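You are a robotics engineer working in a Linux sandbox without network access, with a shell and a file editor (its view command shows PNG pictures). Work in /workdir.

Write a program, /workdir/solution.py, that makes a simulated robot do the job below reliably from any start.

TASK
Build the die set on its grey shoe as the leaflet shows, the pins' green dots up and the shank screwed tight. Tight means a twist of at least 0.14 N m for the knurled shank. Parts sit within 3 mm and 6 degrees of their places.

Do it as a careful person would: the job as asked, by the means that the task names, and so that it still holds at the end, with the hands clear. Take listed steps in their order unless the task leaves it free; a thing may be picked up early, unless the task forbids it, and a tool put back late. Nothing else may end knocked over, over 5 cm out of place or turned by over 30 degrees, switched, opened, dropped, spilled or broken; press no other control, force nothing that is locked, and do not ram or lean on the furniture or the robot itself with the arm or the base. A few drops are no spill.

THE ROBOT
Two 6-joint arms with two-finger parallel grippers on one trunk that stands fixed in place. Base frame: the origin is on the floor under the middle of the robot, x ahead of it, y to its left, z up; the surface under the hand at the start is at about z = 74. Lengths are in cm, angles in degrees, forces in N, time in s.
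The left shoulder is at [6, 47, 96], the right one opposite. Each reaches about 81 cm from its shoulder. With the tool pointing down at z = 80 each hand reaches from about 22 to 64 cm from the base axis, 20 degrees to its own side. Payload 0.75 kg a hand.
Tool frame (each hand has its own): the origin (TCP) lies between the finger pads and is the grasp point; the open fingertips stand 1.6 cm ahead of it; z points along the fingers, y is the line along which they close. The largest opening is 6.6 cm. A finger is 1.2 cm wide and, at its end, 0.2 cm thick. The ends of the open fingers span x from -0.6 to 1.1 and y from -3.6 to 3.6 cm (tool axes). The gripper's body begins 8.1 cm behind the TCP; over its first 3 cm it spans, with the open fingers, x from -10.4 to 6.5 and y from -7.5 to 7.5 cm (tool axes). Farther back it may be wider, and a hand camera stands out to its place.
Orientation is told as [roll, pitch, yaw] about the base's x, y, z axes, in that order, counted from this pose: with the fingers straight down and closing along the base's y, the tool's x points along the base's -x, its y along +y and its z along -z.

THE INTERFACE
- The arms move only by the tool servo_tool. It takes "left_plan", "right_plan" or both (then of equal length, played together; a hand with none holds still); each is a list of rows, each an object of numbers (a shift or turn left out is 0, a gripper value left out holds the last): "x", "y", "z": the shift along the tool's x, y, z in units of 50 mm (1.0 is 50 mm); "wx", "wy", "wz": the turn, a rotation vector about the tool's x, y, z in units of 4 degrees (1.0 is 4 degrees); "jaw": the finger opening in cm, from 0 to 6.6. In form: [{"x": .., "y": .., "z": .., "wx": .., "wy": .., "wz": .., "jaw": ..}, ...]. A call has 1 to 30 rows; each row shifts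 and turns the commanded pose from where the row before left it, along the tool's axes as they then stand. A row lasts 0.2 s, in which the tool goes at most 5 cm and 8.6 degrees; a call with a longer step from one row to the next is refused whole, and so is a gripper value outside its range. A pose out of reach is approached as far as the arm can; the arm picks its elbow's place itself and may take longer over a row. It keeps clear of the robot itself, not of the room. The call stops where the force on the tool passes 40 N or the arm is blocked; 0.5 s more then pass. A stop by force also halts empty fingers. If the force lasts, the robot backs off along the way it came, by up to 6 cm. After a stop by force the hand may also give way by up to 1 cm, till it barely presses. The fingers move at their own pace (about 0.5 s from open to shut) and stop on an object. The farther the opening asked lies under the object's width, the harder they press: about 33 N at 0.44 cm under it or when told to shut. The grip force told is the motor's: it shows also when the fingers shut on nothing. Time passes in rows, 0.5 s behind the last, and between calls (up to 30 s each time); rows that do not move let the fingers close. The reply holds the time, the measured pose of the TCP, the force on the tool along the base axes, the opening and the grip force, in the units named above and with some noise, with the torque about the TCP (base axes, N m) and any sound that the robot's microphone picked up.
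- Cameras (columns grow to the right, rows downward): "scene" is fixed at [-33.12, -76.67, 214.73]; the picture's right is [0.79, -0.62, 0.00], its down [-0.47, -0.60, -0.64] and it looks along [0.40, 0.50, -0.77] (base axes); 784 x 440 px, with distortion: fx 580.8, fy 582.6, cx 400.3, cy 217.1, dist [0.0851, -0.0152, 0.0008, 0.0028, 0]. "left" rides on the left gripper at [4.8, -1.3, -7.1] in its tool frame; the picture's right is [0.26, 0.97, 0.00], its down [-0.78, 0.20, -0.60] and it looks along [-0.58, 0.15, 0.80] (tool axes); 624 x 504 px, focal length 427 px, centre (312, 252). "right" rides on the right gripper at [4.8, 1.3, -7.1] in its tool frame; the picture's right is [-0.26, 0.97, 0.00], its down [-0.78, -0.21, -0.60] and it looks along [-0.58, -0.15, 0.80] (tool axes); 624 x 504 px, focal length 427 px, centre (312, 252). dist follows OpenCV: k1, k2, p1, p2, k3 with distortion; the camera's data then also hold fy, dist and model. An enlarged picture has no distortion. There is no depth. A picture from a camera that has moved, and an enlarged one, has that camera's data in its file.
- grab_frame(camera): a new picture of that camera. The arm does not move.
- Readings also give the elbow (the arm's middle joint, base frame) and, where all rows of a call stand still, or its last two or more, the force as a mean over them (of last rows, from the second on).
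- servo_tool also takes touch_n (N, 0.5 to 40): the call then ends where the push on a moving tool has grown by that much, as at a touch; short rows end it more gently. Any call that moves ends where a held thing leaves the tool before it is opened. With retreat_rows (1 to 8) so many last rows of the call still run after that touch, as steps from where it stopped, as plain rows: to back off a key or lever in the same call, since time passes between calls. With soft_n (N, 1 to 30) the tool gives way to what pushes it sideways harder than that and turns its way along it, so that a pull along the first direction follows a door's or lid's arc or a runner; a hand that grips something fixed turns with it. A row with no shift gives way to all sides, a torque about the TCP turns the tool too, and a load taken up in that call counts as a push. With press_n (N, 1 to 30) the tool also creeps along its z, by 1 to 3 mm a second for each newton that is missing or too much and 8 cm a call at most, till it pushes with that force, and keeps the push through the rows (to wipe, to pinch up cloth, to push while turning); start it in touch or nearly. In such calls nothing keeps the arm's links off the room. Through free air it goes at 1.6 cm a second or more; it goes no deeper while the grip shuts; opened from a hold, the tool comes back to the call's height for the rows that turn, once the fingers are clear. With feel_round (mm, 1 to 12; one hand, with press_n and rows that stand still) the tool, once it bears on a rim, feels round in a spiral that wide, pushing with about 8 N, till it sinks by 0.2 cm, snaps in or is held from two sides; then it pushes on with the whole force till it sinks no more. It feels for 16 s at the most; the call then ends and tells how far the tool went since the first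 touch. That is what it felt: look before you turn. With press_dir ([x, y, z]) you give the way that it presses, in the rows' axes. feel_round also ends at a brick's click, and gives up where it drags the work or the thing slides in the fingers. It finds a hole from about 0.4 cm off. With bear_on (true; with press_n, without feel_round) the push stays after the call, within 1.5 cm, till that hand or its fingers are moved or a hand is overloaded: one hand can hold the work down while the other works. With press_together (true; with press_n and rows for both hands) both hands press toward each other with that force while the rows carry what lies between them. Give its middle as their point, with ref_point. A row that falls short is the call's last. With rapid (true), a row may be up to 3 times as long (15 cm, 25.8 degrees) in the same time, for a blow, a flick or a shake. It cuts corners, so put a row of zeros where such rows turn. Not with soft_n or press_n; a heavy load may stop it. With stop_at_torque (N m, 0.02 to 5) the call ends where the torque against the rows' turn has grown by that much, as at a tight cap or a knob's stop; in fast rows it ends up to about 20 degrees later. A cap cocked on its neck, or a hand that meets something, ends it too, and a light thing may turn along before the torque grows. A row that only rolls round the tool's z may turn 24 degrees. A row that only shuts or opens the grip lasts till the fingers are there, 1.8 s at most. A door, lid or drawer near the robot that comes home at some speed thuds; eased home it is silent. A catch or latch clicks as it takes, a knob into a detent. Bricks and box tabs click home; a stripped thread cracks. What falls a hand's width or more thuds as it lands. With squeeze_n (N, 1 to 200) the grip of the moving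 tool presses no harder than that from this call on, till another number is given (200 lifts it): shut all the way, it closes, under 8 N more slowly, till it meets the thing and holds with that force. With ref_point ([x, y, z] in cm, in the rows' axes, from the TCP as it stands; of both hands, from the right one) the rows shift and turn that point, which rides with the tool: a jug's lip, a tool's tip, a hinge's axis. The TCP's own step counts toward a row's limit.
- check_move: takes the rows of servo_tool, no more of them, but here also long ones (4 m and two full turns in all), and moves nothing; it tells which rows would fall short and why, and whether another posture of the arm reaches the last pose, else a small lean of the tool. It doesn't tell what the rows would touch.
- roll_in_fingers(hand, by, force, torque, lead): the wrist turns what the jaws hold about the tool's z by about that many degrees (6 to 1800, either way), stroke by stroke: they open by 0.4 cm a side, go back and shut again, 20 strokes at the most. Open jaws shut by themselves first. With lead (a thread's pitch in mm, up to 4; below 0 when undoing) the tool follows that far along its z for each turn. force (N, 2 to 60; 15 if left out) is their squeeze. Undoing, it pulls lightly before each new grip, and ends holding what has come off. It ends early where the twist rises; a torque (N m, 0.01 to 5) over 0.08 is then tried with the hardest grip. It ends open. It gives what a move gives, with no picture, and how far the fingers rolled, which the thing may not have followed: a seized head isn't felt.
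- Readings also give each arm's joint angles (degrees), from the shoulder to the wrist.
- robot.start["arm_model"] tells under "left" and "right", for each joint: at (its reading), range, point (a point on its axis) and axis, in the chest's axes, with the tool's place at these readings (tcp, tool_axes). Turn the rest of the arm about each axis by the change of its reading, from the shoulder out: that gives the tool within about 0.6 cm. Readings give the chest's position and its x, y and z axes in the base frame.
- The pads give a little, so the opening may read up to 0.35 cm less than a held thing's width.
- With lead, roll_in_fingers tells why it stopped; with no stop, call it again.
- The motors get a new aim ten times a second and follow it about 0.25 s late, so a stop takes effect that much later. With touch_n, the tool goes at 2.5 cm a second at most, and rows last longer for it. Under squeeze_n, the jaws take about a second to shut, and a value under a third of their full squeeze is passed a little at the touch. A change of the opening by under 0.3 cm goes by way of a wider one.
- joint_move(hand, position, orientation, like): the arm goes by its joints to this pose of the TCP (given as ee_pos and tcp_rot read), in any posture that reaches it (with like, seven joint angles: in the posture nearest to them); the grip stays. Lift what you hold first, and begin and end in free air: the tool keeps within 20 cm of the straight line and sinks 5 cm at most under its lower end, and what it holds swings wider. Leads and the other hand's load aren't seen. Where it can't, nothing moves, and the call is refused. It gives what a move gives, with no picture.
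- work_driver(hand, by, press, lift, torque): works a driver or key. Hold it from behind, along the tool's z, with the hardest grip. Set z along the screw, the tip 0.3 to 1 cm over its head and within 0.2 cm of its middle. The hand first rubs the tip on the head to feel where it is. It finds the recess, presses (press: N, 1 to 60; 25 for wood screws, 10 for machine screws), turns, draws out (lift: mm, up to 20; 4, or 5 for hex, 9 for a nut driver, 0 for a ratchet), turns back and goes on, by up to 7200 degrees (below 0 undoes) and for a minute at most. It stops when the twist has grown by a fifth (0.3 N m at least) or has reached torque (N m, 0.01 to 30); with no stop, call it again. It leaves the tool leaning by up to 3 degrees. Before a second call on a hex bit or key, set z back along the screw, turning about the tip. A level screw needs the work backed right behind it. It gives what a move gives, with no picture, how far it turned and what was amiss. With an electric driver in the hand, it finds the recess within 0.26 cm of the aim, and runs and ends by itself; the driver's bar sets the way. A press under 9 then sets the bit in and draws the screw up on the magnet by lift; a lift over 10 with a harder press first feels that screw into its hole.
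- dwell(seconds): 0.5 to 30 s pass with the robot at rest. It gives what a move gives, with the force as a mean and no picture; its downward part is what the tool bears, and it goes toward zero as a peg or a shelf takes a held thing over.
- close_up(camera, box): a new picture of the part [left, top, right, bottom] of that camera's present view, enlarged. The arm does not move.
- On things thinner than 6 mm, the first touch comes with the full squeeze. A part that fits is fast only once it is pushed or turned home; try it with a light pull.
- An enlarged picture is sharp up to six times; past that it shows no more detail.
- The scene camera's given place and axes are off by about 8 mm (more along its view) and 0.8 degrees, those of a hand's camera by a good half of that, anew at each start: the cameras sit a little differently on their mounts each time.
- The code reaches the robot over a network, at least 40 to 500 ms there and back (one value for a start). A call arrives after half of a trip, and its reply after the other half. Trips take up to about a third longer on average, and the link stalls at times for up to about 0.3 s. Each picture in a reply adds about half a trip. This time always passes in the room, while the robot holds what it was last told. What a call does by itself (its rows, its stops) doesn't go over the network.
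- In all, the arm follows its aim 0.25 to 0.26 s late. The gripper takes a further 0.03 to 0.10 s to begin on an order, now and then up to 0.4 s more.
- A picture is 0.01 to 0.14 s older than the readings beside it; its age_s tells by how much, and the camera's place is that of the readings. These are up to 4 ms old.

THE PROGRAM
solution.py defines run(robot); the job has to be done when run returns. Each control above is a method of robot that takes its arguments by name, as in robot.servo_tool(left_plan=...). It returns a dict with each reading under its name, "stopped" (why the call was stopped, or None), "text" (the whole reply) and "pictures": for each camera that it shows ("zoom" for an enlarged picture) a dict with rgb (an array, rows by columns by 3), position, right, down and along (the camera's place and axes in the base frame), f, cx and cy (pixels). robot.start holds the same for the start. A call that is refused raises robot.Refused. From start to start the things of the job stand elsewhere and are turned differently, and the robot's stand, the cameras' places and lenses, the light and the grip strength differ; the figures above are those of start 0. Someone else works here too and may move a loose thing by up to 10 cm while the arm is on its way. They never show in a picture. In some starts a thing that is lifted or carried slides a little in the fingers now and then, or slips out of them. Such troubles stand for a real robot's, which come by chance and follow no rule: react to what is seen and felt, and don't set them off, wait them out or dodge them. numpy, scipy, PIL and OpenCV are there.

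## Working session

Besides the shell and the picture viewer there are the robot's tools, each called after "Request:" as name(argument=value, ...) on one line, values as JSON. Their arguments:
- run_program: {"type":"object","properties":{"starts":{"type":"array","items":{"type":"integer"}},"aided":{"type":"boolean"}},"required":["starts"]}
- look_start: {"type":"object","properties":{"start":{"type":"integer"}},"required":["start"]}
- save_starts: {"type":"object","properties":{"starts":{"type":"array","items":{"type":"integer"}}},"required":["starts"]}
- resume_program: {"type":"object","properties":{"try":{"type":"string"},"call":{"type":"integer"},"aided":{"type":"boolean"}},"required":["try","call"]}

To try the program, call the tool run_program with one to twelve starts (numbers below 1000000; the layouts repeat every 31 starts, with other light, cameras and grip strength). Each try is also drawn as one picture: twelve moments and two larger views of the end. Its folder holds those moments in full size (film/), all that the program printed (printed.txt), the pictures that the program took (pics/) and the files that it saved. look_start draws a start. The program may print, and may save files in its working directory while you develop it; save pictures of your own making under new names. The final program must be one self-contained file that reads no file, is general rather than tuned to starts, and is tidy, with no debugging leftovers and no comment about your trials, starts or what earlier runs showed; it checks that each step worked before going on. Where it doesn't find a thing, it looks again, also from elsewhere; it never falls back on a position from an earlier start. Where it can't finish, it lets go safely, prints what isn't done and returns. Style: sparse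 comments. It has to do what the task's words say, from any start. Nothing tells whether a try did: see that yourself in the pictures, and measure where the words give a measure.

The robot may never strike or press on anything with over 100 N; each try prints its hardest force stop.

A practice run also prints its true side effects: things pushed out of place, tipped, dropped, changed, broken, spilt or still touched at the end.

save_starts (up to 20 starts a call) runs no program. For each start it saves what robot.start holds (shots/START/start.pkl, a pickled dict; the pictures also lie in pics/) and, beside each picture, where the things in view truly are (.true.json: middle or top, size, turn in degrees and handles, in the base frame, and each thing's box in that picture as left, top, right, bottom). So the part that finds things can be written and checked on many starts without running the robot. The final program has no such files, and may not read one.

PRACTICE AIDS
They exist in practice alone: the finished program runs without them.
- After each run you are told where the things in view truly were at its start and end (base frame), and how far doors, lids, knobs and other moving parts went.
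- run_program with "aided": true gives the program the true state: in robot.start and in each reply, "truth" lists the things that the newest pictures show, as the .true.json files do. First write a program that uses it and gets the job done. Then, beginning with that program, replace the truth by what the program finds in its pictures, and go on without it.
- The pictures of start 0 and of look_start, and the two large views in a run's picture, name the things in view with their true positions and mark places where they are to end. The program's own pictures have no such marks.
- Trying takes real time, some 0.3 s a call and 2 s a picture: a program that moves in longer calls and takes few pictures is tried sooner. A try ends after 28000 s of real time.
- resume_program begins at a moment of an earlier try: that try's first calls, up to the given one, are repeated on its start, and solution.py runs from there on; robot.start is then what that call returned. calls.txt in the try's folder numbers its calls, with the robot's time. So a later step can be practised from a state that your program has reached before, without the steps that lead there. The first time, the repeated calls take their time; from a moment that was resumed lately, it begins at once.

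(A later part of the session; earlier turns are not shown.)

```bash
cd /workdir; cat src/d_arm.py src/f_plan.py
```

```text
# ---------------------------------------------------------------- the arms

OPEN = 6.6
# How far each joint's aim leads it when it has just moved, and how far at the most before it moves.
LEAD = np.array([0.17, 0.85, 0.33, 0.15, 0.1, 0.17]) * DEG
STICK = np.array([0.4, 1.1, 0.6, 0.6, 0.5, 0.6]) * DEG
WHOLE_ARM, WRIST, SHOULDER = [1] * 6, [0, 0, 0, 1, 1, 1], [0, 1, 0, 0, 0, 0]
# How far each joint gives, in radians per N cm.
SOFTNESS = DEG / np.array([150, 240, 210, 20, 38, 12])
# The upper front edge (x, z) of the room round its own stand that the robot keeps the hands out of.
STAND = np.array([16.9, 83.4])
# What is unknown about an arm: joint zeros, give under weight, base shift, camera mount, the rest.
ZEROS, GIVE, BASE, MOUNT, REST = slice(0, 6), slice(6, 9), slice(9, 12), slice(12, 18), slice(18, 24)
ARM_SPREAD = np.r_[np.array([1, 0.8, 0.8, 2.5, 2.5, 2.5, 0.3, 0.3, 0.4]) * DEG, [0.6] * 3,
                   [0.4] * 3, [0.5 * DEG] * 3, [0.05] * 3, [0.15 * DEG] * 3]


class Arm:
    """One arm: its readings, its aim, and what has been learnt about where it truly is."""

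    def __init__(self, robot, side):
        self.robot, self.side = robot, side
        self.sign = 1 if side == "left" else -1
        model = robot.start["arm_model"][side]
        points = np.array(model["point"] + [model["tcp"]])
        self.shoulder = points[1] + robot.start["chest position"]
        self.links = norm(np.diff(points[[1, 3, 5, 7]], axis=0))
        self.take(robot.start)
        self.balls, self.lead, self.wary = hand_balls(self, OPEN), np.zeros(6), 0.0
        self.errors, self.slot = np.zeros(len(ARM_SPREAD)), None
        first = View(robot.start["pictures"][side], np.eye(4), self.jaw)
        self.nominal = pose([4.81, -1.26 * self.sign, -7.09], self.read[:3, :3].T @ first.told[:3, :3])
        self.bias = (first.told @ inv(self.nominal))[:3, 3] - self.read[:3, 3]
        self.tint, self.looked_from = first.tint, first.told
        self.held, self.grip = None, None

    def take(self, reply):
        roll, pitch, yaw = np.array(reply[self.side + "_tcp_rot"]) * DEG
        self.read = pose(reply[self.side + "_ee_pos"], rot_z(yaw) @ rot_y(pitch) @ rot([roll, 0, 0]) @ DOWN)
        self.jaw = reply[self.side + "_gripper_width"]
        self.force = np.array(reply[self.side + "_wrist_force"])
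        self.reply = reply

    def forward(self, q):
        """The tool's pose, and a point on each joint's axis with that axis."""
        axes, R = [], np.eye(3)
        for angle, turn in zip(q, (rot_z, rot_y, rot_y, rot_z, rot_y, rot_z)):
            R = R @ turn(angle)
            axes.append(R)
        elbow = self.shoulder + self.links[0] * axes[1][:, 2]
        wrist = elbow + self.links[1] * axes[2][:, 2]
        return (pose(wrist + self.links[2] * R[:, 2], R), np.array([self.shoulder] * 2 + [elbow] + [wrist] * 3),
                np.array([A[:, i] for A, i in zip(axes, (2, 1, 1, 2, 1, 2))]))

    def joints(self, T):
        upper, fore, hand = self.links
        w = T[:3, 3] - hand * T[:3, 2] - self.shoulder
        bend = np.arccos(np.clip((w @ w - upper ** 2 - fore ** 2) / (2 * upper * fore), -1, 1))
        swivel = np.arctan2(w[1], w[0])
        lift = np.arctan2(np.hypot(w[0], w[1]), w[2]) - np.arctan2(fore * np.sin(bend), upper + fore * np.cos(bend))
        M = (rot_z(swivel) @ rot_y(lift + bend)).T @ T[:3, :3]
        return np.array([swivel, lift, bend, np.arctan2(M[1, 2], M[0, 2]), np.arccos(np.clip(M[2, 2], -1, 1)),
                         np.arctan2(M[2, 1], -M[2, 0])])

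    def jacobian(self, q, point):
        _, points, axes = self.forward(q)
        return np.c_[np.cross(axes, point - points), axes].T

    def error_map(self, read):
        """The matrix that takes the arm's errors to the nudge from the read pose to the true one."""
        q = self.joints(read)
        J = self.jacobian(q, read[:3, 3])
        weight = np.sin([q[1], q[1] + q[2], q[1] + q[2] + q[4]])
        return np.c_[J, J[:, [1, 2, 4]] * weight, np.eye(6)[:, :3], np.zeros((6, 6)), np.eye(6)]

    def true(self, read):
        return nudged(shifted(read, self.bias), self.error_map(read) @ self.errors)

    def reading_for(self, T):
        read = T
        for _ in range(3):
            read = nudged(read, gap(self.true(read), T))
        return read

    @property
    def tool(self):
        return self.true(self.read)

    @property
    def mount(self):
        return nudged(self.nominal, self.errors[MOUNT])

    def heading_to(self, p):
        return np.arctan2(p[1] - self.shoulder[1], p[0] - self.shoulder[0])

    def spare(self, T):
        """About how many degrees the joints have to spare with the tool truly at T."""
        read = nudged(T, -self.error_map(T) @ self.errors)
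        q = self.joints(read) / DEG
        beyond = apply(read, self.balls[:, :3])[:, ::2] - STAND
        stand = (norm(np.maximum(beyond, 0)) + np.minimum(beyond.max(1), 0) - self.balls[:, 3]).min() - self.wary
        return min(81 - q[1], (q[2] - 17) / 2.5, 160 - q[2], 110 - abs(q[3]), q[4] - 2, 125 - q[4], 172 - abs(q[5]),
                   4 * stand)

    def within_reach(self, T):
        """The pose drawn toward the shoulder as far as a stretched arm needs."""
        wrist = apply(T, [0, 0, -self.links[2]]) - self.shoulder
        limit = np.sqrt(max((self.links[:2].sum() - 2.5) ** 2 - wrist[2] ** 2, 400))
        return shifted(T, unit(wrist * [1, 1, 0]) * min(0, limit - norm(wrist[:2])))

    def call(self, name, **arguments):
        self.take(getattr(self.robot, name)(**arguments))
        return self.reply

    def send(self, goals, step=4.0, turn=8.0, wait=0, jaw=None, touching=False, **options):
        """Moves from the read pose through the given ones. Gives why the move was stopped, or None."""
        rows, aim, before = [], self.read, self.joints(self.read)
        for goal in goals:
            d, bends = gap(aim, goal), [self.joints(T)[2] + 0.05 for T in (aim, goal)]
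            n = int(max(norm(d[:3]) / step, norm(d[3:]) / DEG / turn, 32 * np.ptp(np.log(bends)) / step)) + 1
            for _ in range(n):
                values = np.r_[d[:3] @ aim[:3, :3] / 5, d[3:] @ aim[:3, :3] / (4 * DEG)] / n
                rows.append(dict(zip(("x", "y", "z", "wx", "wy", "wz"), values.tolist())))
                aim = nudged(aim, d / n)
        rows += [{"x": 0.0} for _ in range(wait)]
        if jaw is not None:
            rows[0]["jaw"] = float(jaw)
        for i in range(0, len(rows), 30):
            stopped = self.call("servo_tool", **{self.side + "_plan": rows[i:i + 30]}, **options)["stopped"]
            if stopped:
                self.lead = np.zeros(6)
                return stopped
        went = wrap(self.joints(self.read) - before)
        self.lead = self.lead + wrap(self.joints(aim) - before) - went
        if not touching:
            self.lead = np.where(abs(went) > 0.25 * DEG, np.sign(went) * LEAD, np.clip(self.lead, -STICK, STICK))
        return None

    def go(self, *poses, **options):
        """A coarse move through true poses."""
        return self.send([self.reading_for(T) for T in poses], **options)

    def edge_to(self, T, point=PAD, using=WHOLE_ARM, push=0.0, stir=0.0, touching=False, step=1.0):
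        """One small move toward the true pose T that allows for the joints' friction.

        It leaves the tool's point pushing down with so many newtons, after stirring it round by so many cm.
        """
        tool, q = self.tool, self.joints(self.read)
        wanted = np.r_[apply(T, point) - apply(tool, point), gap(tool, T)[3:]]
        J = self.jacobian(q, apply(self.read, point))
        weight = np.array([1, 1, 0, 0.1, 0.1, 3] if using is WRIST else
                          [0, 0, 1, 0, 0, 0] if using is SHOULDER else [1, 1, 1, 10, 10, 10])
        A = J * weight[:, None] * using
        dq = np.linalg.solve(A.T @ A + 0.3 * np.eye(6), A.T @ (weight * wanted)) - push * J[2] * SOFTNESS
        moving = ramp(abs(dq), 0.04 * DEG, 0.16 * DEG)
        take_up = moving * np.sign(dq) * LEAD - self.lead
        if not touching:
            take_up[(moving > 0.5) & (abs(dq) < 0.45 * DEG) & (take_up * dq < 0)] = 0
        first, last = (nudged(self.read, self.jacobian(q, self.read[:3, 3]) @ d) for d in (take_up, take_up + dq))
        goals = [first] if abs(take_up[1]) > 0.5 * DEG and not push else []
        if stir:
            goals += [shifted(last, stir * r * np.array([np.cos(k), np.sin(k), 0]))
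                      for k, r in enumerate((0.5, 1, 1, 1, 1, 1, 1, 0.8, 0.6, 0.4, 0.2))]
        return self.send(goals + [last], step=step, turn=3.0, touching=touching)

    def swoop(self, point):
        """How the tool's point moves as the shoulder alone lowers it by a cm."""
        v = self.jacobian(self.joints(self.read), apply(self.read, point))[:3, 1]
        return v / -v[2]

    def settle(self, T, point=PAD, within=0.06, rise=0.15, tries=12):
        """Closes in on the true pose T till the tool's point is that near to it sideways and in height."""
        for attempt in range(tries):
            tool, ease = self.tool, 1 + 0.07 * attempt
            high = (apply(tool, point) - apply(T, point))[2]
            level = abs(high) < rise * ease
            goal = shifted(T, -self.swoop(point) * (high if level else np.clip(high, 0, rise / 2)))
            miss = norm((apply(goal, point) - apply(tool, point))[:2])
            square = norm(gap(tool, T)[3:]) < max(0.7, 5 * within) * DEG * ease
            if level and square and miss < within * ease:
                return True
            if self.edge_to(goal, point, WRIST if level and square and miss < 0.18 else WHOLE_ARM):
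                break
        return False

    def roll(self, angle, step=20 * DEG, **options):
        """Turns the tool about its own axis. Gives why it was stopped, or None."""
        return self.send([self.read @ pose(0, rot_z(angle * k / 3)) for k in (1, 2, 3)], turn=step / DEG, **options)

    def twist(self):
        """The torque with which the wrist turns the tool clockwise, friction included."""
        return -np.mean([self.call("dwell", seconds=0.5)[self.side + "_torque"] for _ in range(3)], axis=0) @ self.read[:3, 2]

    def picture(self):
        view = View(self.robot.grab_frame(camera=self.side)["pictures"][self.side], self.mount, self.jaw, self.tint)
        view.arm, self.tint = self, view.tint
        return view

    def place_camera(self, view):
        """Sets the view's pose by what is known now. Gives its nudge for each of the arm's errors."""
        read = shifted(view.told @ inv(self.nominal), -self.bias)
        tool, J = self.true(read), self.error_map(read)
        view.mount = self.mount
        view.T = tool @ view.mount
        J[:3] += np.cross(J[3:].T, view.eye - tool[:3, 3]).T
        J[:, MOUNT] = np.kron(np.eye(2), tool[:3, :3])
        return J


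def fit_mount(arm, views):
    """The camera's nudge on its mount, with its covariance, from the fingers' outlines."""
    t = np.linspace(0.1, 0.9, 12)[:, None]
    points = np.vstack([a + (b - a) * t for a, b in FINGER_LINES])
    along = np.repeat(unit(FINGER_LINES[:, 1] - FINGER_LINES[:, 0]), len(t), axis=0)
    prior, d = np.diag(ARM_SPREAD[MOUNT] ** -2.0), np.zeros(6)
    for reach in (60, 45, 30, 20, 12, 8, 5, 3, 3):
        H, g = prior.copy(), -prior @ d
        for view, side in itertools.product(views, (1, -1)):
            view.T = nudged(arm.nominal, d)
            X = (points + [0, view.jaw / 2, 0]) * [1, side, 1]
            uv, n, _ = view.normals(X, along * [1, side, 1] * side)
            k = np.arange(-reach, reach + 0.1, 0.25)
            line, width = uv[:, None] + n[:, None] * k[:, None], n[:, None] * (1 + reach / 20)
            inner, outer = (sample(view.rgb, line + s * width)[..., 1] for s in (-1, 1))
            step = (outer - inner) / (outer + inner + 30 if reach > 6 else 150)
            miss, z = k[step.argmax(1)], view.depth(X)
            good = (step.max(1) > 0.1) & (abs(miss) < reach) & (uv > 4).all(1) & (uv < view.size - 5).all(1)
            G = np.c_[n, -(n * (uv - view.centre)).sum(1) / view.f] @ view.T[:3, :3].T * (view.f / z)[:, None]
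            J = -np.c_[G, np.cross(X - view.eye, G)]
            w = good / (1 + (4 * miss / reach) ** 2) / max(1.0, reach / 5) ** 2
            H, g = H + J.T @ (J * w[:, None]), g + J.T @ (w * miss)
        d = d + np.linalg.solve(H, g)
    return d, np.linalg.inv(H)


# ---------------------------------------------------------------- planning

# Where a part can be held, the proper way first: how high on it the fingertips end, its width there,
# and where they end when they come from its foot.
GRIPS = {"button": [(1.15, 3.0, 1.7)], "post": [(1.8, 1.8, 2.8)], "spring": [(0.9, 3.4, 1.3)], "bush": [(0.9, 3.0, 0.9)],
         "pin": [(2.9, 2.2, 4.3), (5.0, 2.2, 6.0), (1.0, 2.2, 2.0)], "plate": [(0.3, 5.0, 1.0), (1.45, 2.6, 2.2)],
         "punch": [(3.8, 1.8, 4.6)], "shank": [(1.2, 3.6, 2.2), (3.1, 1.95, 4.4)]}
ALL_TURNS = np.arange(0, 360, 10) * DEG
WIDE, NARROW = 1.6, 0.8
Hold = collections.namedtuple("Hold", "grip width makeshift")
Carry = collections.namedtuple("Carry", "cost arm hold goal")


def hold_for(kind, lean=0.0, rank=0, yaw=0.0):
    """The hold of a tool that leans so much against the part, about the closing line."""
    (top, width, foot), R = GRIPS[kind][rank], hand_axes(yaw, lean)
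    half = 0.3 * abs(np.cos(lean)) + 0.48 * abs(np.sin(lean))
    if kind == "bush" and np.cos(lean) < 0.4:
        width = 2 * SHAPES[kind].radius
    return Hold(inv(pose((top + half if np.cos(lean) > -0.1 else foot - half) * UP - R @ PAD, R)), width, rank > 0)


def holds_for(kind):
    shape = SHAPES[kind]
    holds = [hold_for(kind, lean * DEG, rank, yaw * DEG) for rank in range(len(GRIPS[kind]))
             for lean in range(-180, 180, 4) for yaw in (range(0, 180, 15) if shape.box and rank else (0,))]
    for side in (1, -1) if shape.height < OPEN - WIDE and not shape.box else ():
        by_the_ends = pose(PAD, rot([side * np.pi / 2, 0, 0])) @ pose(-shape.height / 2 * UP)
        holds.append(Hold(by_the_ends, shape.height, True))
    return holds


def hand_balls(arm, jaw):
    """The hand as balls (x, y, z, r) in its own axes, with the margin that each is to keep."""
    balls = [(x, side * (jaw / 2 + y), TIP_Z - d, 0.05 + 0.1 * d)
             for d in (0, 0.8, 1.6, 2.5, 3.5, 4.5, 6, 7.5) for side in (1, -1)
             for x in np.linspace(-0.25 - 0.362 * d, 0.72 + 0.225 * d, 3) for y in (0.1 * d, 0.22 + 0.44 * d)]
    balls += [(x, y, -8.3, 1.0) for x in (-3, -1, 1, 2.5) for y in np.linspace(-7.5, 7.5, 11)]
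    return np.array(balls + [(5.4, -1.4 * arm.sign, -8, 2.4), (-8.3, 0, -11.5, 4.5), (0, 0, -20, 6)])


def room_for(world, X, ignore):
    """How far each point is from the bench and all that stands on it."""
    gaps = [b.distance(X) for b in world.bodies if b is not ignore]
    return np.min(gaps + [X[:, 2] - TABLE, world.leaflet.distance(X) - 0.5], axis=0)


def hand_room(world, tool, balls, ignore=None):
    return room_for(world, apply(tool, balls[:, :3]), ignore) - balls[:, 3]


def drawn_back(tool, height):
    """The tool's pose drawn back along the fingers till it stands so much higher."""
    return shifted(tool, tool[:3, 2] * height / min(tool[2, 2], -0.6))


def route(world, arm, goal):
    """Read poses by which the hand and its load go up, across and down to the read pose goal."""
    way = gap(arm.read, goal)
    if norm(way[:2]) < 2.5 and norm(way[3:]) < 10 * DEG:
        return [goal]
    balls, first, last = hand_balls(arm, arm.jaw if arm.held else OPEN), arm.joints(arm.read), arm.joints(goal)
    if arm.held:
        balls = np.vstack([balls, np.pad(apply(arm.grip, arm.held.shape.hull), ((0, 0), (0, 1)))])
    stops = np.linspace(0, 1, 2 + int(max(norm(way[:2]) / 3.8, abs(last - first).max() / (15 * DEG))))
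    path = [pose(arm.read[:3, 3] + k * way[:3], arm.forward(first + k * (last - first))[0][:3, :3]) for k in stops]
    hulls, level = [b.hull for b in world.bodies if b is not arm.held], TABLE
    for T in path:
        X = apply(arm.true(T), balls[:, :3])
        ground = np.full(len(X), TABLE + (0.0 if arm.held and not world.missing() else 7.7))
        for hull in hulls:
            near = norm(X[:, None, :2] - hull[:, :2]).min(1) < balls[:, 3] + 4.0
            ground[near] = np.maximum(ground[near], hull[:, 2].max())
        level = max(level, T[2, 3] + (ground + 3.0 + balls[:, 3] - X[:, 2]).max())
    path = [arm.within_reach(shifted(T, max(0, level - T[2, 3]) * UP)) for T in path]
    for T, _ in itertools.product(path[1:-1], range(10)):
        T[0, 3] -= (world.leaflet.distance(apply(arm.true(T), balls[:, :3])) - balls[:, 3]).min() < 2
    return path + [goal]


def opening_at(world, arm, body, tool, width):
    """How far the fingers can open round the part with the tool there."""
    roomy = hand_room(world, tool, hand_balls(arm, width + WIDE), body).min() > 0
    return min(OPEN, width + (WIDE if roomy else NARROW))


def stance(world, arm, body, T, hold, slack=0.0):
    """The cost and the turn about the part's axis with which the arm best holds the part at T."""
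    wide, narrow = (hand_balls(arm, hold.width + more) for more in (WIDE, NARROW))
    best, least = (np.inf, None), abs(lean_of(T) + lean_of(hold.grip) - np.pi)
    for angle in (0, np.pi) if body.shape.box else ALL_TURNS:
        turn = pose(0, rot_z(angle))
        tool = T @ turn @ inv(hold.grip)
        askew = abs(wrap(np.arctan2(-tool[0, 1], tool[1, 1]) - arm.heading_to(T[:3, 3]))) / DEG
        cost = 0.12 * askew + 0.4 * max(0, askew - 115) + 25 * (abs(tool[2, 1]) + np.pi - lean_of(tool) - least)
        if cost > best[0] or abs(tool[2, 1]) > 0.45 or tool[2, 2] > -0.58 + 0.1 * slack:
            continue
        spare = arm.spare(tool) + 2 * slack
        if spare > 0.5:
            spare = min(spare, arm.spare(shifted(tool, 5 * UP)) + 2 * slack)
            room = hand_room(world, tool, wide, body)
            cost += 3 * max(0, 5 - spare) + 25 * max(0, (np.minimum(wide[:, 3], 0.6) - room).max())
            if spare > 0.5 and cost < best[0] and hand_room(world, tool, narrow, body).min() > -0.3 * slack:
                best = (cost, turn)
    return best


def free_spots(world, body, giver, taker):
    """Upright poses on the bare bench, the handiest for the two arms first."""
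    shape, spots = body.shape, []
    for x, y, yaw in itertools.product(range(27, 57, 2), range(-28, 46, 2), range(0, 180, 30) if shape.box else (0,)):
        T = pose([x, y, TABLE], rot_z(yaw * DEG))
        X = apply(T, shape.hull * [1, 1, 0] + UP)
        room = min(o.distance(X).min() for o in world.loose if o is not body)
        if room > 1.8 and X[:, 0].min() > max(24, world.front + 3) and world.leaflet.distance(X).min() > 5:
            stretch = [max(0, norm(T[:2, 3] - arm.shoulder[:2]) - 55) for arm in (giver, taker)]
            cramped = max(0, (4.5 if lean_of(body.T) < 0.6 else 7.5) - room)
            spots.append((stretch[0] + 1.5 * stretch[1] + 2 * cramped + 0.05 * norm(T[:2, 3] - body.xy), T))
    return [T for _, T in sorted(spots, key=lambda spot: spot[0])]


class Planner:
    """Finds the way in which a part is best taken up and carried on toward its seat."""

    def __init__(self, world, body, slack=0.0):
        self.world, self.body, self.slack, self.known = world, body, slack, {}
        self.holds = holds_for(body.kind)

    def holding(self, arm, T, index):
        key = arm.side, T.tobytes(), index
            self.known[key] = stance(self.world, arm, self.body, T, self.holds[index], self.slack)[0]

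    def carry(self, source, goal, rough=False):
        """The cheapest way for one hand to take the part from one pose to another."""
        grips, makeshift = np.array([h.grip for h in self.holds]), np.array([h.makeshift for h in self.holds])
        tilts = np.array([abs(lean_of(T) - np.arccos(-grips[:, 2, 2])) / DEG for T in (source, goal)])
        efforts = (0.3 if rough else 1) * (tilts + 0.02 * tilts ** 2).mean(0) + 5 * (grips[:, 0, 2] > 0.42) + 30 * makeshift
        best = Carry(np.inf, None, None, goal)
        usable = np.flatnonzero((tilts.max(0) < 53) & (rough | ~makeshift))
        for index, arm in itertools.product(usable[np.argsort(efforts[usable])], self.world.arms):
            cost = efforts[index]
            for T in (source, goal):
                if cost < best.cost:
                    cost += self.holding(arm, T, index)
            if cost < best.cost:
                best = Carry(cost, arm, self.holds[index], goal)
        return best

    def by_way_of(self, stages, enough):
        """The best first carry over stages of three poses: as the part is let go, as it then rests, and after that."""
        found = []
        for let_go, rest, after in stages:
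            first = self.carry(self.body.T, let_go, rough=True)
            if first.cost < np.inf:
                found.append(first._replace(cost=first.cost + self.carry(rest, after).cost))
            if sum(carry.cost < np.inf for carry in found) == enough:
                break
        return min(found + [Carry(np.inf, None, None, None)], key=lambda carry: carry.cost)

    def next_carry(self, goal):
        """To the goal itself, or to where it stands handier, or to where it lies handier; else None."""
        world, body, shape = self.world, self.body, self.body.shape
        lean, tipped = lean_of(body.T) / DEG, max(0, shape.lying - 90)

        def leaning(spot, degrees, yaw):
            return shape.resting(spot[:2, 3], TABLE, degrees * DEG, yaw) if degrees else spot

        def standing(spot):
            """A hand turns a part by a right angle at most; a stout one tips onto its foot by itself."""
            return [leaning(spot, tipped, yaw) for yaw in ALL_TURNS[::3]] if tipped and lean > 95 else [spot]

        best, detour = self.carry(body.T, goal), 45 if body.kind in ("post", "punch") else 22
        giver = self.carry(body.T, body.T, rough=True).arm if best.cost > detour + 8 else None
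        if giver and lean < 135:
            spots = free_spots(world, body, giver, world.arms[0])[:60:2]
            relay = self.by_way_of([(T, spot, goal) for spot in spots for T in standing(spot)], 8)
            if relay.cost + detour < best.cost:
                best = relay
        if giver and best.cost == np.inf:
            spots = free_spots(world, body, giver, giver)[:18:3]
            best = self.by_way_of([(T, spot, spot) for spot in spots for T in standing(spot)], 8)
            if best.cost == np.inf and not shape.box:
                leans = max(shape.lying, lean - 75), shape.lying, tipped
                best = self.by_way_of([[leaning(spot, a, yaw) for a in leans] for spot in spots for yaw in ALL_TURNS[::3]], 8)
        return best if best.cost < np.inf else None


def view_pose(world, arm, target, distance, slant, turn=0.0):
    """A clear pose from which the camera sees the target above the fingers, or None."""
    ray, balls = arm.nominal[:3, :3] @ unit([0, -0.2, 1]), hand_balls(arm, OPEN)
    for farther, lean in itertools.product((0, 3, 6), np.arange(slant - 25, 46, 4)):
        R = hand_axes(arm.heading_to(target) + turn * DEG, lean * DEG)
        T = pose(target - R @ ((distance + farther) * ray + arm.nominal[:3, 3]), R)
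        if arm.spare(T) > 2 and hand_room(world, T, balls, arm.held).min() > 2.5:
            return T
    return None
```

```bash
cd /workdir; cat src/e_map.py
```

```text
# ---------------------------------------------------------------- the map of the bench

COUNTS = {"shoe": 1, "holder": 1, "plate": 1, "spring": 2, "bush": 2, "shank": 1, "punch": 1, "pin": 2,
          "post": 1, "button": 1}
BLOCKS = ("shoe", "holder")
AREA = np.array([[15.0, -44.0], [80.0, 62.0]])
SLIDE = np.array([0.1, 0.02, 0.1, 0.5 * DEG, 2 * DEG, 0.5 * DEG])
SPIGOT = {"button": 0.9, "post": 1.1}
# The score of a plain match, for the parts whose outlines are faint.
PLAIN = {"pin": 0.5, "punch": 0.7, "shank": 0.65, "button": 0.7}


def spread_of(level=0.0, height=0.0, lean=0.0, yaw=0.0):
    return np.array([level, level, height, lean * DEG, lean * DEG, yaw * DEG])


def quality(body):
    return body.score / PLAIN.get(body.kind, 0.75)


def top_view(view, colour, z, cell):
    """The picture's colour map laid on the height z, and where on it the camera sees."""
    x, y = (np.arange(a, b, cell) for a, b in AREA.T)
    X = np.stack(np.broadcast_arrays(x[:, None], y, z), -1).astype(float)
    uv = view.project(X)
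    seen = (uv > 3).all(2) & (uv < view.size - 4).all(2) & (view.depth(X) < 75)
    seen[seen] = view.shows(X[seen], 0.15)
    return X, sample(view.colour(colour), uv) * seen, seen.astype(np.float32)


def smear(image, kernel):
    return cv2.filter2D(image, -1, kernel.astype(np.float32) / kernel.sum(), borderType=cv2.BORDER_CONSTANT)


def sightings(view, kind):
    """Rough upright poses at which the picture has the part's colour with bare bench round it."""
    shape = SHAPES[kind]
    r0, r1, z = shape.patch
    cell = 0.5 if shape.box else 0.25
    X, colour, seen = top_view(view, shape.colour, TABLE + z, cell)
    bench = sample(view.colour("bench"), view.project(X)) * seen
    k = cell * np.arange(-int((shape.radius + 2.5) / cell), int((shape.radius + 2.5) / cell) + 1)
    x, y = np.broadcast_arrays(k[:, None], k)
    yaws, scores = np.arange(0, 180, 12) * DEG if shape.box else [0.0], []
    for yaw in yaws:
        if shape.box:
            out = shape.distance(np.dstack([x, y, 0 * x + z / 2]) @ rot_z(yaw))
            own, rim = out < 0, (out > 0.8) & (out < 2.3)
            around = rim
        else:
            r = np.hypot(x, y)
            own, rim = (r >= r0 - 0.05) & (r <= r1 + 0.05), (r > shape.radius + 0.2) & (r < shape.radius + 1.0)
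            around = (r > shape.radius + 0.5) & (r < shape.radius + 2.5)
        own_seen, rim_seen = smear(seen, own), smear(seen, rim) + 1e-3
        score = smear(colour, own) / np.maximum(own_seen, 0.7) - smear(colour, rim) / rim_seen
        scores.append(score * (smear(bench, around) > 0.25) * (own_seen > 0.6))
    best, score = np.argmax(scores, axis=0), np.max(scores, axis=0)
    found = []
    while len(found) < COUNTS[kind] + 2 and score.max() > 0.2:
        at = np.unravel_index(score.argmax(), score.shape)
        found.append(pose([*X[at][:2], TABLE], rot_z(yaws[best[at]])))
        score[norm(X - X[at]) < (5 if shape.box else 2.5)] = 0
    return found + [T @ pose(0, rot_z(np.pi)) for T in found if kind == "shoe"]


def strangers(view, kind, known, leaflet):
    """Pixels round which the picture has the part's colour and edges that no known body explains."""
    uv = np.dstack(np.meshgrid(*(np.arange(1.5, n, 4) for n in view.size)))
    X = view.on_level(uv.reshape(-1, 2), TABLE + 1)
    free = view.shows(X, 0.3) & (X[:, :2] > AREA[0] + 3).all(1) & (X[:, :2] < AREA[1]).all(1)
    free &= (leaflet.distance(X) > 0.5) & (view.depth(X) < 60)
    view, free = view.without(known), free.reshape(uv.shape[:2]).astype(np.float32)
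    edges, colour = (cv2.GaussianBlur(cv2.resize(m, free.shape[::-1], interpolation=cv2.INTER_AREA) * free, (0, 0), 4)
                     for m in (ramp(np.hypot(*view.grain(1.0)), 0.25, 0.6), view.colour(SHAPES[kind].flank) * view.heed))
    score, found = edges * np.sqrt(colour), []
    while len(found) < 3 and score.max() > 0.015:
        found.append(uv[np.unravel_index(score.argmax(), score.shape)])
        score[norm(uv - found[-1]) < 50] = 0
    return found


def fit_alone(view, body, known, stiffness, pivot):
    """Draws one body's outline onto the picture's edges, with the camera taken as known."""
    total = np.zeros(6)
    for spread in np.geomspace((0.8 if body.shape.box else 0.25) * view.f / max(15.0, view.depth(body.middle)), 1.5, 8):
        outline = view.outline(body, known)
        if len(outline[0]) < 10:
            return
        X, G, miss, body.fit = view.pulls(body, outline, spread)
        J = np.c_[G, np.cross(X - pivot, G)]
        d = np.linalg.solve(J.T @ J + stiffness, J.T @ miss - stiffness @ total)
        body.T, total = nudged(pose(pivot), d) @ shifted(body.T, -pivot), total + d


def bores_shown(view, body, known):
    """How well the picture shows a block's bores (0 to 1), with a little slack in the camera's pose."""
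    body = Body(body.kind, body.T)
    fit_alone(view, body, known, np.diag(spread_of(1.0, 1.0, 4, 4) ** -2.0), body.middle)
    X, along = view.outline(body, known)
    inner = (abs(X[:, :2]) < np.array(body.shape.box[:2]) - 0.3).all(1)
    return view.pulls(body, (X[inner], along[inner]), 3)[3] * body.fit if inner.sum() > 5 else 0.0


def groove(view, T):
    """How plainly a pin at T shows the dark groove near its foot."""
    eye = apply(inv(T), view.eye)
    z, a = np.meshgrid(np.arange(1.1, 2.5, 0.03), np.arctan2(eye[1], eye[0]) + np.linspace(-0.8, 0.8, 21))
    light = sample(view.tones[False], view.project(apply(T, np.dstack([1.1 * np.cos(a), 1.1 * np.sin(a), z])))).mean(2)
    return np.clip(np.minimum(light[:, :-10], light[:, 10:]) - light[:, 5:-5], -0.02, 0.3).mean(0).max()


def propped(body):
    """How plainly the body leans otherwise than it could on a flat surface, from 0 to 1."""
    lean = lean_of(body.T) / DEG
    return ramp(min(lean, abs(lean - body.shape.lying), 180 - lean), 5, 15)


def can_rest(body, known):
    """How credible it is, from 0 to 1, that the body rests there: borne, balanced and not inside anything."""
    X = body.hull
    room = np.min([o.distance(X) for o in known] + [X[:, 2] - TABLE], axis=0)
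    inside = np.any([o.shape.holds(apply(inv(o.T), X), -0.6) for o in known] + [X[:, 2] < TABLE - 0.7], axis=0)
    feet, a = X[room < max(0.6, room.min() + 0.3), :2] - body.xy, np.arange(12) * 30 * DEG
    overhang = -(feet @ [np.cos(a), np.sin(a)]).max(0).min()
    return ramp(room.min(), 1.5, 0.7) * ramp(inside.mean(), 0.2, 0.03) * (1 - propped(body) * ramp(overhang, 0.1, 0.8))


def identify(view, kind, uv, known, seats=()):
    """The part, standing, leaning or lying on whatever is there, that best explains the picture round a pixel."""
    shape, levels, rest = SHAPES[kind], [TABLE], view.without(known)
    for other in known:
        top = apply(other.T, [0, 0, other.shape.patch[2]])[2]
        under = view.on_level(uv, top + min(shape.radius, shape.height / 2)) * [1, 1, 0] + (top - 0.7) * UP
        if other.distance(under) < 0.7 * shape.span and min(abs(top - z) for z in levels) > 0.9:
            levels.append(top)
    leans = (0, 15) if shape.box else (shape.lying, 25, 65, 115) if len(levels) > 1 else (shape.lying,)
    attitudes = list(itertools.product(leans, range(0, 360, 30))) + ([] if shape.box else [(0, 0), (180, 0)])

    def merit(body):
        return (body.score - 0.1 - 0.06 * propped(body)) * np.sqrt(len(view.outline(body, known)[0]))

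    def fitted(T, judge=rest):
        body = Body(kind, T)
        fit_alone(view, body, known, np.diag(spread_of(1.0, *((1.0, 15) if shape.box else (0.3, 6)), 15) ** -2.0), body.middle)
        scores = judge.search(body, 0, known)[0], judge.search(body, 0, known, detail=16, by_hue=False)[0]
        body.score = np.mean(scores) * can_rest(body, known) * ramp(view.shows(body.hull).mean(), 0.3, 0.8)
        return body

    tried = []
    for level, (lean, yaw) in itertools.product(levels, attitudes):
        body = Body(kind, shape.resting(np.zeros(2), level, lean * DEG, yaw * DEG))
        body.T = shifted(body.T, view.on_level(uv, body.middle[2]) - body.middle)
        reach = max(2.0, 0.8 * shape.span) * view.f / max(8.0, view.depth(body.middle))
        body.score, slid, turn = rest.search(body, reach, (), np.arange(-12, 13, 6) * DEG, min(10, 26 / shape.span))
        body.T = shifted(body.turned(turn), view.on_level(uv + slid, body.middle[2]) - body.middle)
        tried.append(body)
    best = [fitted(b.T) for b in sorted(sorted(tried, key=lambda b: b.score)[-30:], key=merit)[-10:]]
    best += [fitted(b.reversed()) for b in sorted(best, key=merit)[-3:] if not shape.box]
    best += [fitted(T, view) for T in seats if norm(view.project(Body(kind, T).middle) - uv) < 60]
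    body = max(best, key=merit)
    if kind == "spring" and body.T[2, 2] < 0:
        body.T = body.reversed()
    if kind == "pin" and abs(body.T[2, 2]) < 0.8 and groove(view, body.reversed()) > groove(view, body.T):
        body = fitted(body.reversed())
    return body


class Leaflet:
    """The standing leaflet as an obstacle: a wedge that rises away from its front edge."""

    HALF, SLOPE, HEIGHT = 21.0, 64 * DEG, 26.5

    def __init__(self):
        self.T = None

    def find(self, X, bench, paper):
        vote = ((paper - 2 * bench) / (paper + 2 * bench + 0.3)).astype(np.float32)
        k = 0.5 * np.arange(-52, 53)
        grid = np.dstack(np.broadcast_arrays(k[:, None], k, 0))
        best = 0.25
        for yaw in np.arange(-24, 25, 2) * DEG:
            x, y, _ = (grid @ rot_z(yaw)).transpose(2, 0, 1)
            sheet = (x > 0) & (x < 2.5) & (abs(y) < self.HALF)
            before = (abs(x) < 2.5) & (abs(y) < self.HALF + 3) & ~sheet
            beside = before & (x > 0)
            score = 0.45 * (smear(vote, sheet) - smear(vote, before)) - 0.1 * smear(vote, beside)
            score *= X[..., 0] > 48
            if score.max() > best:
                best = score.max()
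                self.T = pose(X[np.unravel_index(score.argmax(), score.shape)], rot_z(yaw))

    def distance(self, X):
        if self.T is None:
            return np.full(len(X), 99.0)
        x, y, z = apply(inv(self.T), X).T
        return np.max([z * np.cos(self.SLOPE) - x * np.sin(self.SLOPE), abs(y) - self.HALF - 2, z - self.HEIGHT], axis=0)


class Map:
    """One Kalman filter over the parts' poses and the arms' errors."""

    def __init__(self, arms):
        self.arms, self.loose, self.built, self.leaflet = arms, [], [], Leaflet()
        self.lost, self.front = {}, AREA[0, 0]
        self.P = np.zeros((0, 0))
        for arm in arms:
            self.enter(arm, ARM_SPREAD)

    def enter(self, item, spread):
        """Gives the item its slot, with nothing known beyond the spread."""
        if item.slot is None:
            item.slot = np.arange(len(spread)) + len(self.P)
            self.P = np.pad(self.P, (0, len(spread)))
        self.P[item.slot], self.P[:, item.slot] = 0, 0
        self.loosen(item, spread)

    def loosen(self, item, spread):
        self.P[item.slot, item.slot] += spread ** 2

    def doubt(self, arm, share, bodies):
        """Gives up so much of what has been learnt about the arm and the bodies."""
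        spread = share * ARM_SPREAD
        spread[MOUNT] = 0
        self.loosen(arm, spread)
        for body in bodies:
            self.loosen(body, spread_of(share, yaw=4 * share))

    def add(self, body, spread):
        self.loose.append(body)
        self.enter(body, spread)

    def lay(self, body):
        """Maps a part anew where it has come to rest, flat on the bench if it is nearly so."""
        shape, lean = body.shape, lean_of(body.T) / DEG
        rest = min((0, shape.lying, 180), key=lambda angle: abs(angle - lean))
        flat = abs(rest - lean) < (3 if shape.box else 8) and body.hull[:, 2].min() < TABLE + 0.6
        if flat:
            yaw = np.arctan2(body.T[1, 2], body.T[0, 2]) if rest == shape.lying else yaw_of(body.T)
            body.T = shape.resting(body.xy, TABLE, rest * DEG, yaw)
        if body in self.loose:
            self.forget(body)
        body.checked = True
        self.add(body, spread_of(0.7, *((0.01, 0.1) if flat else (0.5, 4)), 4))

    def lose(self, body):
        if body in self.loose:
            self.forget(body)
        self.lost[body.kind] = body.xy

    def forget(self, body):
        keep = np.setdiff1d(np.arange(len(self.P)), body.slot)
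        self.P = self.P[np.ix_(keep, keep)]
        self.loose.remove(body)
        for item in self.loose:
            item.slot = np.searchsorted(keep, item.slot)
        body.slot = None

    def build_in(self, body, seat):
        self.forget(body)
        body.seat, body.T = seat, self.shoe.T @ seat
        self.built.append(body)

    @property
    def shoe(self):
        return next((b for b in self.loose if b.kind == "shoe"), None)

    @property
    def bodies(self):
        return self.loose + (self.built if self.shoe else [])

    def host(self, body):
        return body if body.seat is None else self.shoe

    def of(self, kind):
        return [b for b in self.loose if b.kind == kind]

    def missing(self):
        kinds = [b.kind for b in self.loose + self.built]
        return [kind for kind, n in COUNTS.items() if kinds.count(kind) < n]

    def set_mount(self, arm, views):
        at = arm.slot[MOUNT]
        arm.errors[MOUNT], self.P[np.ix_(at, at)] = fit_mount(arm, views)

    def shift(self, view, d):
        """Changes the state by d. Gives the camera's nudge for each of its arm's errors."""
        for arm in self.arms:
            arm.errors = arm.errors + d[arm.slot]
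        arm, camera = view.arm, view.arm.place_camera(view)
        for body in self.bodies:
            if body is arm.held:
                arm.grip = nudged(pose(PAD), d[body.slot]) @ shifted(arm.grip, -PAD)
                body.T = view.tool @ arm.grip
            else:
                body.T = nudged(body.T, d[body.slot]) if body.seat is None else self.shoe.T @ body.seat
        return camera

    def rows(self, view, camera, body, X, G):
        """How measures along G at the body's points X change with the state."""
        J, arm = np.zeros((len(X), len(self.P))), view.arm
        by_arm = -np.c_[G, np.cross(X - view.eye, G)] @ camera
        if body is arm.held:
            J[:, arm.slot[MOUNT]] = by_arm[:, MOUNT]
            J[:, body.slot] = np.c_[G, np.cross(X - apply(view.tool, PAD), G)] @ camera[:, MOUNT]
        else:
            host = self.host(body)
            J[:, arm.slot] = by_arm
            J[:, host.slot] = np.c_[G, np.cross(X - host.T[:3, 3], G)]
        return J

    def match(self, view):
        """Finds the known bodies one by one, each narrowing the search for the next.

        Gives the shift that it made to the state, the bodies found and those plainly not there.
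        """
        total, P = np.zeros(len(self.P)), self.P.copy()
        camera = self.shift(view, total)
        found, absent = [], []

        def rank(body):
            shown = view.shows(apply(body.T, body.shape.patch_points())).mean() if body.shape.box else 0.3
            return -min(shown, 0.7), list(COUNTS).index(body.kind)

        for body in sorted(self.bodies, key=rank):
            if not 2 < view.depth(body.middle) < 70 or abs(view.project(body.middle) - view.centre).max() > 700:
                continue
            X = apply(body.T, view.outline(body, self.bodies)[0])
            if len(X) < (40 if body.shape.box else 20):
                continue
            centre = X.mean(0)
            z, uv = view.depth(centre), view.project(centre)
            G = np.c_[np.eye(2), (view.centre - uv) / view.f] @ view.T[:3, :3].T * view.f / z
            J = self.rows(view, camera, body, np.array([centre] * 2), G)
            spin = np.zeros(len(P))
            spin[view.arm.slot], spin[self.host(body).slot[5]] = -camera[5], 1
            steps = int(min(5, 1.3 * np.sqrt(spin @ P @ spin) / DEG)) if body.shape.box else 0
            S = J @ P @ J.T
            reach = min(110, 3 * np.sqrt(np.linalg.eigvalsh(S).max()) + 0.12 * view.f / z + 2)
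            score, slid, turn = view.search(body, reach, self.bodies, 2 * DEG * np.arange(-steps, steps + 1))
            body.score = score
            if quality(body) < 0.4 + 0.25 * ramp(reach * z / view.f, 0.7, 2.0):
                patch = apply(body.T, body.finish()[1])
                if z < 45 and view.visible(body, patch, self.bodies).mean() > (0.9 if lean_of(body.T) < 0.6 else 0.35):
                    absent.append(body)
                continue
            turned = body.T[:3, 3] + rot_z(turn) @ (centre - body.T[:3, 3])
            miss, noise = slid + view.project(turned) - uv, [0.1 * view.f / z + 1.5] * 2
            if steps:
                J, miss, noise = np.vstack([J, spin]), np.r_[miss, turn], noise + [1.5 * DEG]
            K = P @ J.T @ np.linalg.inv(J @ P @ J.T + np.diag(noise) ** 2)
            own = apply(inv(body.T), centre)
            self.shift(view, K @ miss)
            left = K[:, :2] @ (uv + miss[:2] - view.project(apply(body.T, own)))
            total, P = total + K @ miss + left, P - K @ J @ P
            camera = self.shift(view, left)
            found.append(body)
        return total, found, absent

    def refine(self, view, total, found):
        """Draws the outlines of the bodies found onto the picture's edges. Gives those that fit."""
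        camera, after = self.shift(view, 0 * total), self.P
        for i, spread in enumerate((4, 3, 2.5, 2, 1.6, 1.4, 1.4)):
            if i in (0, 3):
                outlines = {body: view.outline(body, self.bodies) for body in found}
            H, g, kept = np.zeros_like(self.P), np.zeros(len(self.P)), []
            for body in (b for b in found if len(outlines[b][0]) >= 10):
                X, G, miss, body.fit = view.pulls(body, outlines[body], spread)
                if i < 4 or body.fit > 0.3:
                    J = self.rows(view, camera, body, X, G)
                    H, g = H + J.T @ J, g + J.T @ (miss + J @ total)
                    kept.append(body)
            after = np.linalg.solve(np.eye(len(H)) + self.P @ H, self.P)
            camera, total, found = self.shift(view, after @ g - total), after @ g, kept
        self.P = (after + after.T) / 2
        return found

    def follow_slide(self, view):
        """Looks for the held part wherever it may have slid or swung to between the pads. Gives how far that is."""
        arm, body = view.arm, view.arm.held
        arm.place_camera(view)
        pivot, axes = apply(view.tool, PAD), np.kron(np.eye(2), view.tool[:3, :3])
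        across = view.project(pivot + axes[:3, 0]) - view.project(pivot)
        before, others = view.tool @ arm.grip, [b for b in self.bodies if b is not body and b.distance(pivot) < 4]

        def merit(trial):
            plausible = ramp(trial.distance(pivot), 0.7, 0.3) * (1 - 0.8 * norm(gap(before, trial.T)[3:]))
            return plausible * (trial.score - 0.05) * np.sqrt(len(view.outline(trial, others)[0]))

        def guess(slide, swung):
            trial = Body(body.kind, view.tool @ pose(PAD + slide * UP, rot_y(swung)) @ shifted(arm.grip, -PAD))
            trial.score, slid, _ = view.search(trial, (0.25 + 0.2 * abs(slide)) * norm(across), others, detail=9)
            trial.T = shifted(trial.T, axes[:3, 0] * (slid @ across) / (across @ across))
            return trial

        def fitted(trial):
            fit_alone(view, trial, others, axes @ np.diag((SLIDE * [3, 1, 3, 1, 3, 1]) ** -2.0) @ axes.T, pivot)
            trial.score = view.search(trial, 0, others, detail=18)[0] * trial.fit
            return trial

        best = fitted(Body(body.kind, before))
        if quality(best) < 0.8 and best.fit < 0.85 and all(b.distance(best.hull).min() > 0 for b in others):
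            slides = np.r_[-2.4:-1:0.4, -0.9:1:0.3, 1.2:min(4.5, body.shape.span + 1):0.4]
            ways = itertools.product(slides, np.array([-35, -20, -9, 0, 9, 20, 35]) * DEG)
            other = max(map(fitted, sorted(itertools.starmap(guess, ways), key=merit)[-8:]), key=merit)
            dbg(' slide?', round(merit(best), 2), round(merit(other), 2))
            best = other if merit(other) > max(1.5, 1.6 * merit(best)) else best
        slid = gap(pose(pivot), best.T @ inv(before) @ pose(pivot))
        if quality(best) < 0.35 or norm(slid[:3]) < 0.25 and norm(slid[3:]) < 5 * DEG:
            return np.zeros(6)
        dbg(' SLID', body.kind, slid * [1, 1, 1, 57, 57, 57], round(quality(best), 2))
        arm.grip = inv(view.tool) @ best.T
        self.enter(body, 2 * SLIDE)
        return slid

    def holder_seats(self, kind):
        return [holder.T @ pose([x, 0, 4.0 - SPIGOT[kind]]) for holder in self.of("holder") for x in (-6, 6) if kind in SPIGOT]

    def candidates(self, view, kind, anywhere):
        """Upright parts of that kind that the picture may show whole, each with its score."""
        for T in self.holder_seats(kind) + (sightings(view, kind) if anywhere or kind not in SPIGOT else []):
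            body, on_bench = Body(kind, T), T[2, 3] < TABLE + 1
            if not view.shows(body.middle[None])[0]:
                continue
            for reach, turns in ((1.6, (-8, -4, 0, 4, 8)), (0.4, (-2, 0, 2))) if on_bench else ((0.6, (0,)),):
                top = apply(body.T, [0, 0, body.shape.patch[2]])
                body.score, slid, turn = view.search(body, reach * view.f / view.depth(top), self.bodies,
                                                     np.array(turns if body.shape.box else (0,)) * DEG)
                body.T = nudged(body.T, np.r_[view.on_level(view.project(top) + slid, top[2]) - top, 0, 0, turn])
            if body.shape.box:
                body.score *= 0.5 + 0.5 * ramp(bores_shown(view, body, self.bodies), 0.15, 0.5)
            if on_bench and kind in SPIGOT:
                body.score -= 0.15
            if view.visible(body, apply(body.T, body.shape.patch_points()), self.bodies).mean() > 0.8:
                yield body

    def discover(self, view, enough, wanted):
        """Adds the missing parts that the picture shows well enough, and gives them."""
        count = len(self.loose)
        for boxes in (True, False) if enough < 1 else ():
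            kinds = [kind for kind in self.missing() if kind in wanted and bool(SHAPES[kind].box) == boxes]
            tried = [body for kind in kinds for body in self.candidates(view, kind, enough < 0.7)]
            for body in sorted(tried, key=lambda b: -b.score * b.shape.radius ** 0.5):
                top = apply(body.T, [0, 0, body.shape.height])
                middle = top if body.T[2, 3] > TABLE + 1 else np.r_[body.xy, TABLE + 1]
                free = all(o.distance(middle) > 0.8 for o in self.bodies) and self.leaflet.distance(top[None]) > -1
                if quality(body) > enough and free and body.kind in self.missing():
                    self.add(body, spread_of(1.0, 0.01, 0.1, 3 if boxes else 0))
        return self.loose[count:]

    def update(self, view, enough=0.75, wanted=tuple(COUNTS)):
        """Takes in a picture. Gives the bodies that it shows."""
        arm = view.arm
        moved = gap(arm.looked_from, view.told)
        keep, at = np.exp(-0.05 - norm(moved[:3]) / 12 - norm(moved[3:])), arm.slot[REST]
        arm.looked_from = view.told
        arm.errors[REST] *= keep
        self.P[at] *= keep
        self.P[:, at] *= keep
        self.P[at, at] += (1 - keep ** 2) * ARM_SPREAD[REST] ** 2
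        for body in self.loose:
            self.loosen(body, SLIDE if body is arm.held else spread_of(0.015, yaw=0.05 if body.shape.box else 0))
        total, found, absent = self.match(view)
        new = self.discover(view, enough, wanted)
        if new:
            self.shift(view, -np.pad(total, (0, len(self.P) - len(total))))
            total, found, absent = self.match(view)
        fitting = self.refine(view, total, found)
        for doubt in (0.1, 0.3):
            strained = [b for b in found + absent if b.kind in BLOCKS and b not in new and not (b in fitting and b.fit > 0.55)]
            if strained:
                dbg(' strained', doubt, [(b.kind, round(b.score, 2), round(b.fit, 2)) for b in strained])
                self.doubt(arm, doubt, strained)
                total, found, absent = self.match(view)
                fitting = self.refine(view, total, found)
        view.absent, found = absent, fitting
        for body in list(self.loose):
            body.misses = 0 if body in found else body.misses + (body in absent and body is not arm.held)
            if body.misses > 1:
                self.lose(body)
            elif body in new and not (body in found and body.fit > 0.65 * enough):
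                self.forget(body)
        return [b for b in found if b in self.bodies]

    def draw_up(self, views):
        """Makes the map from the first pictures: the big parts first, as they tell the arms' errors best."""
        for view in views[::-1]:
            self.update(view, 0.85, BLOCKS + ("plate",))
        for arm in self.arms:
            self.doubt(arm, 0.15, self.loose)
        for view in views[::-1]:
            self.update(view, 0.92)
        grids, bench, seen = zip(*(top_view(view, "bench", TABLE, 0.5) for view in views))
        X, bench, seen = grids[0], sum(bench), sum(seen)
        self.front = X[np.argmax(bench.sum(1) > 0.8 * seen.sum(1) + 1), 0, 0]
        self.leaflet.find(X, bench, seen - bench)
        for view in views:
            if self.missing():
                self.update(view)
```

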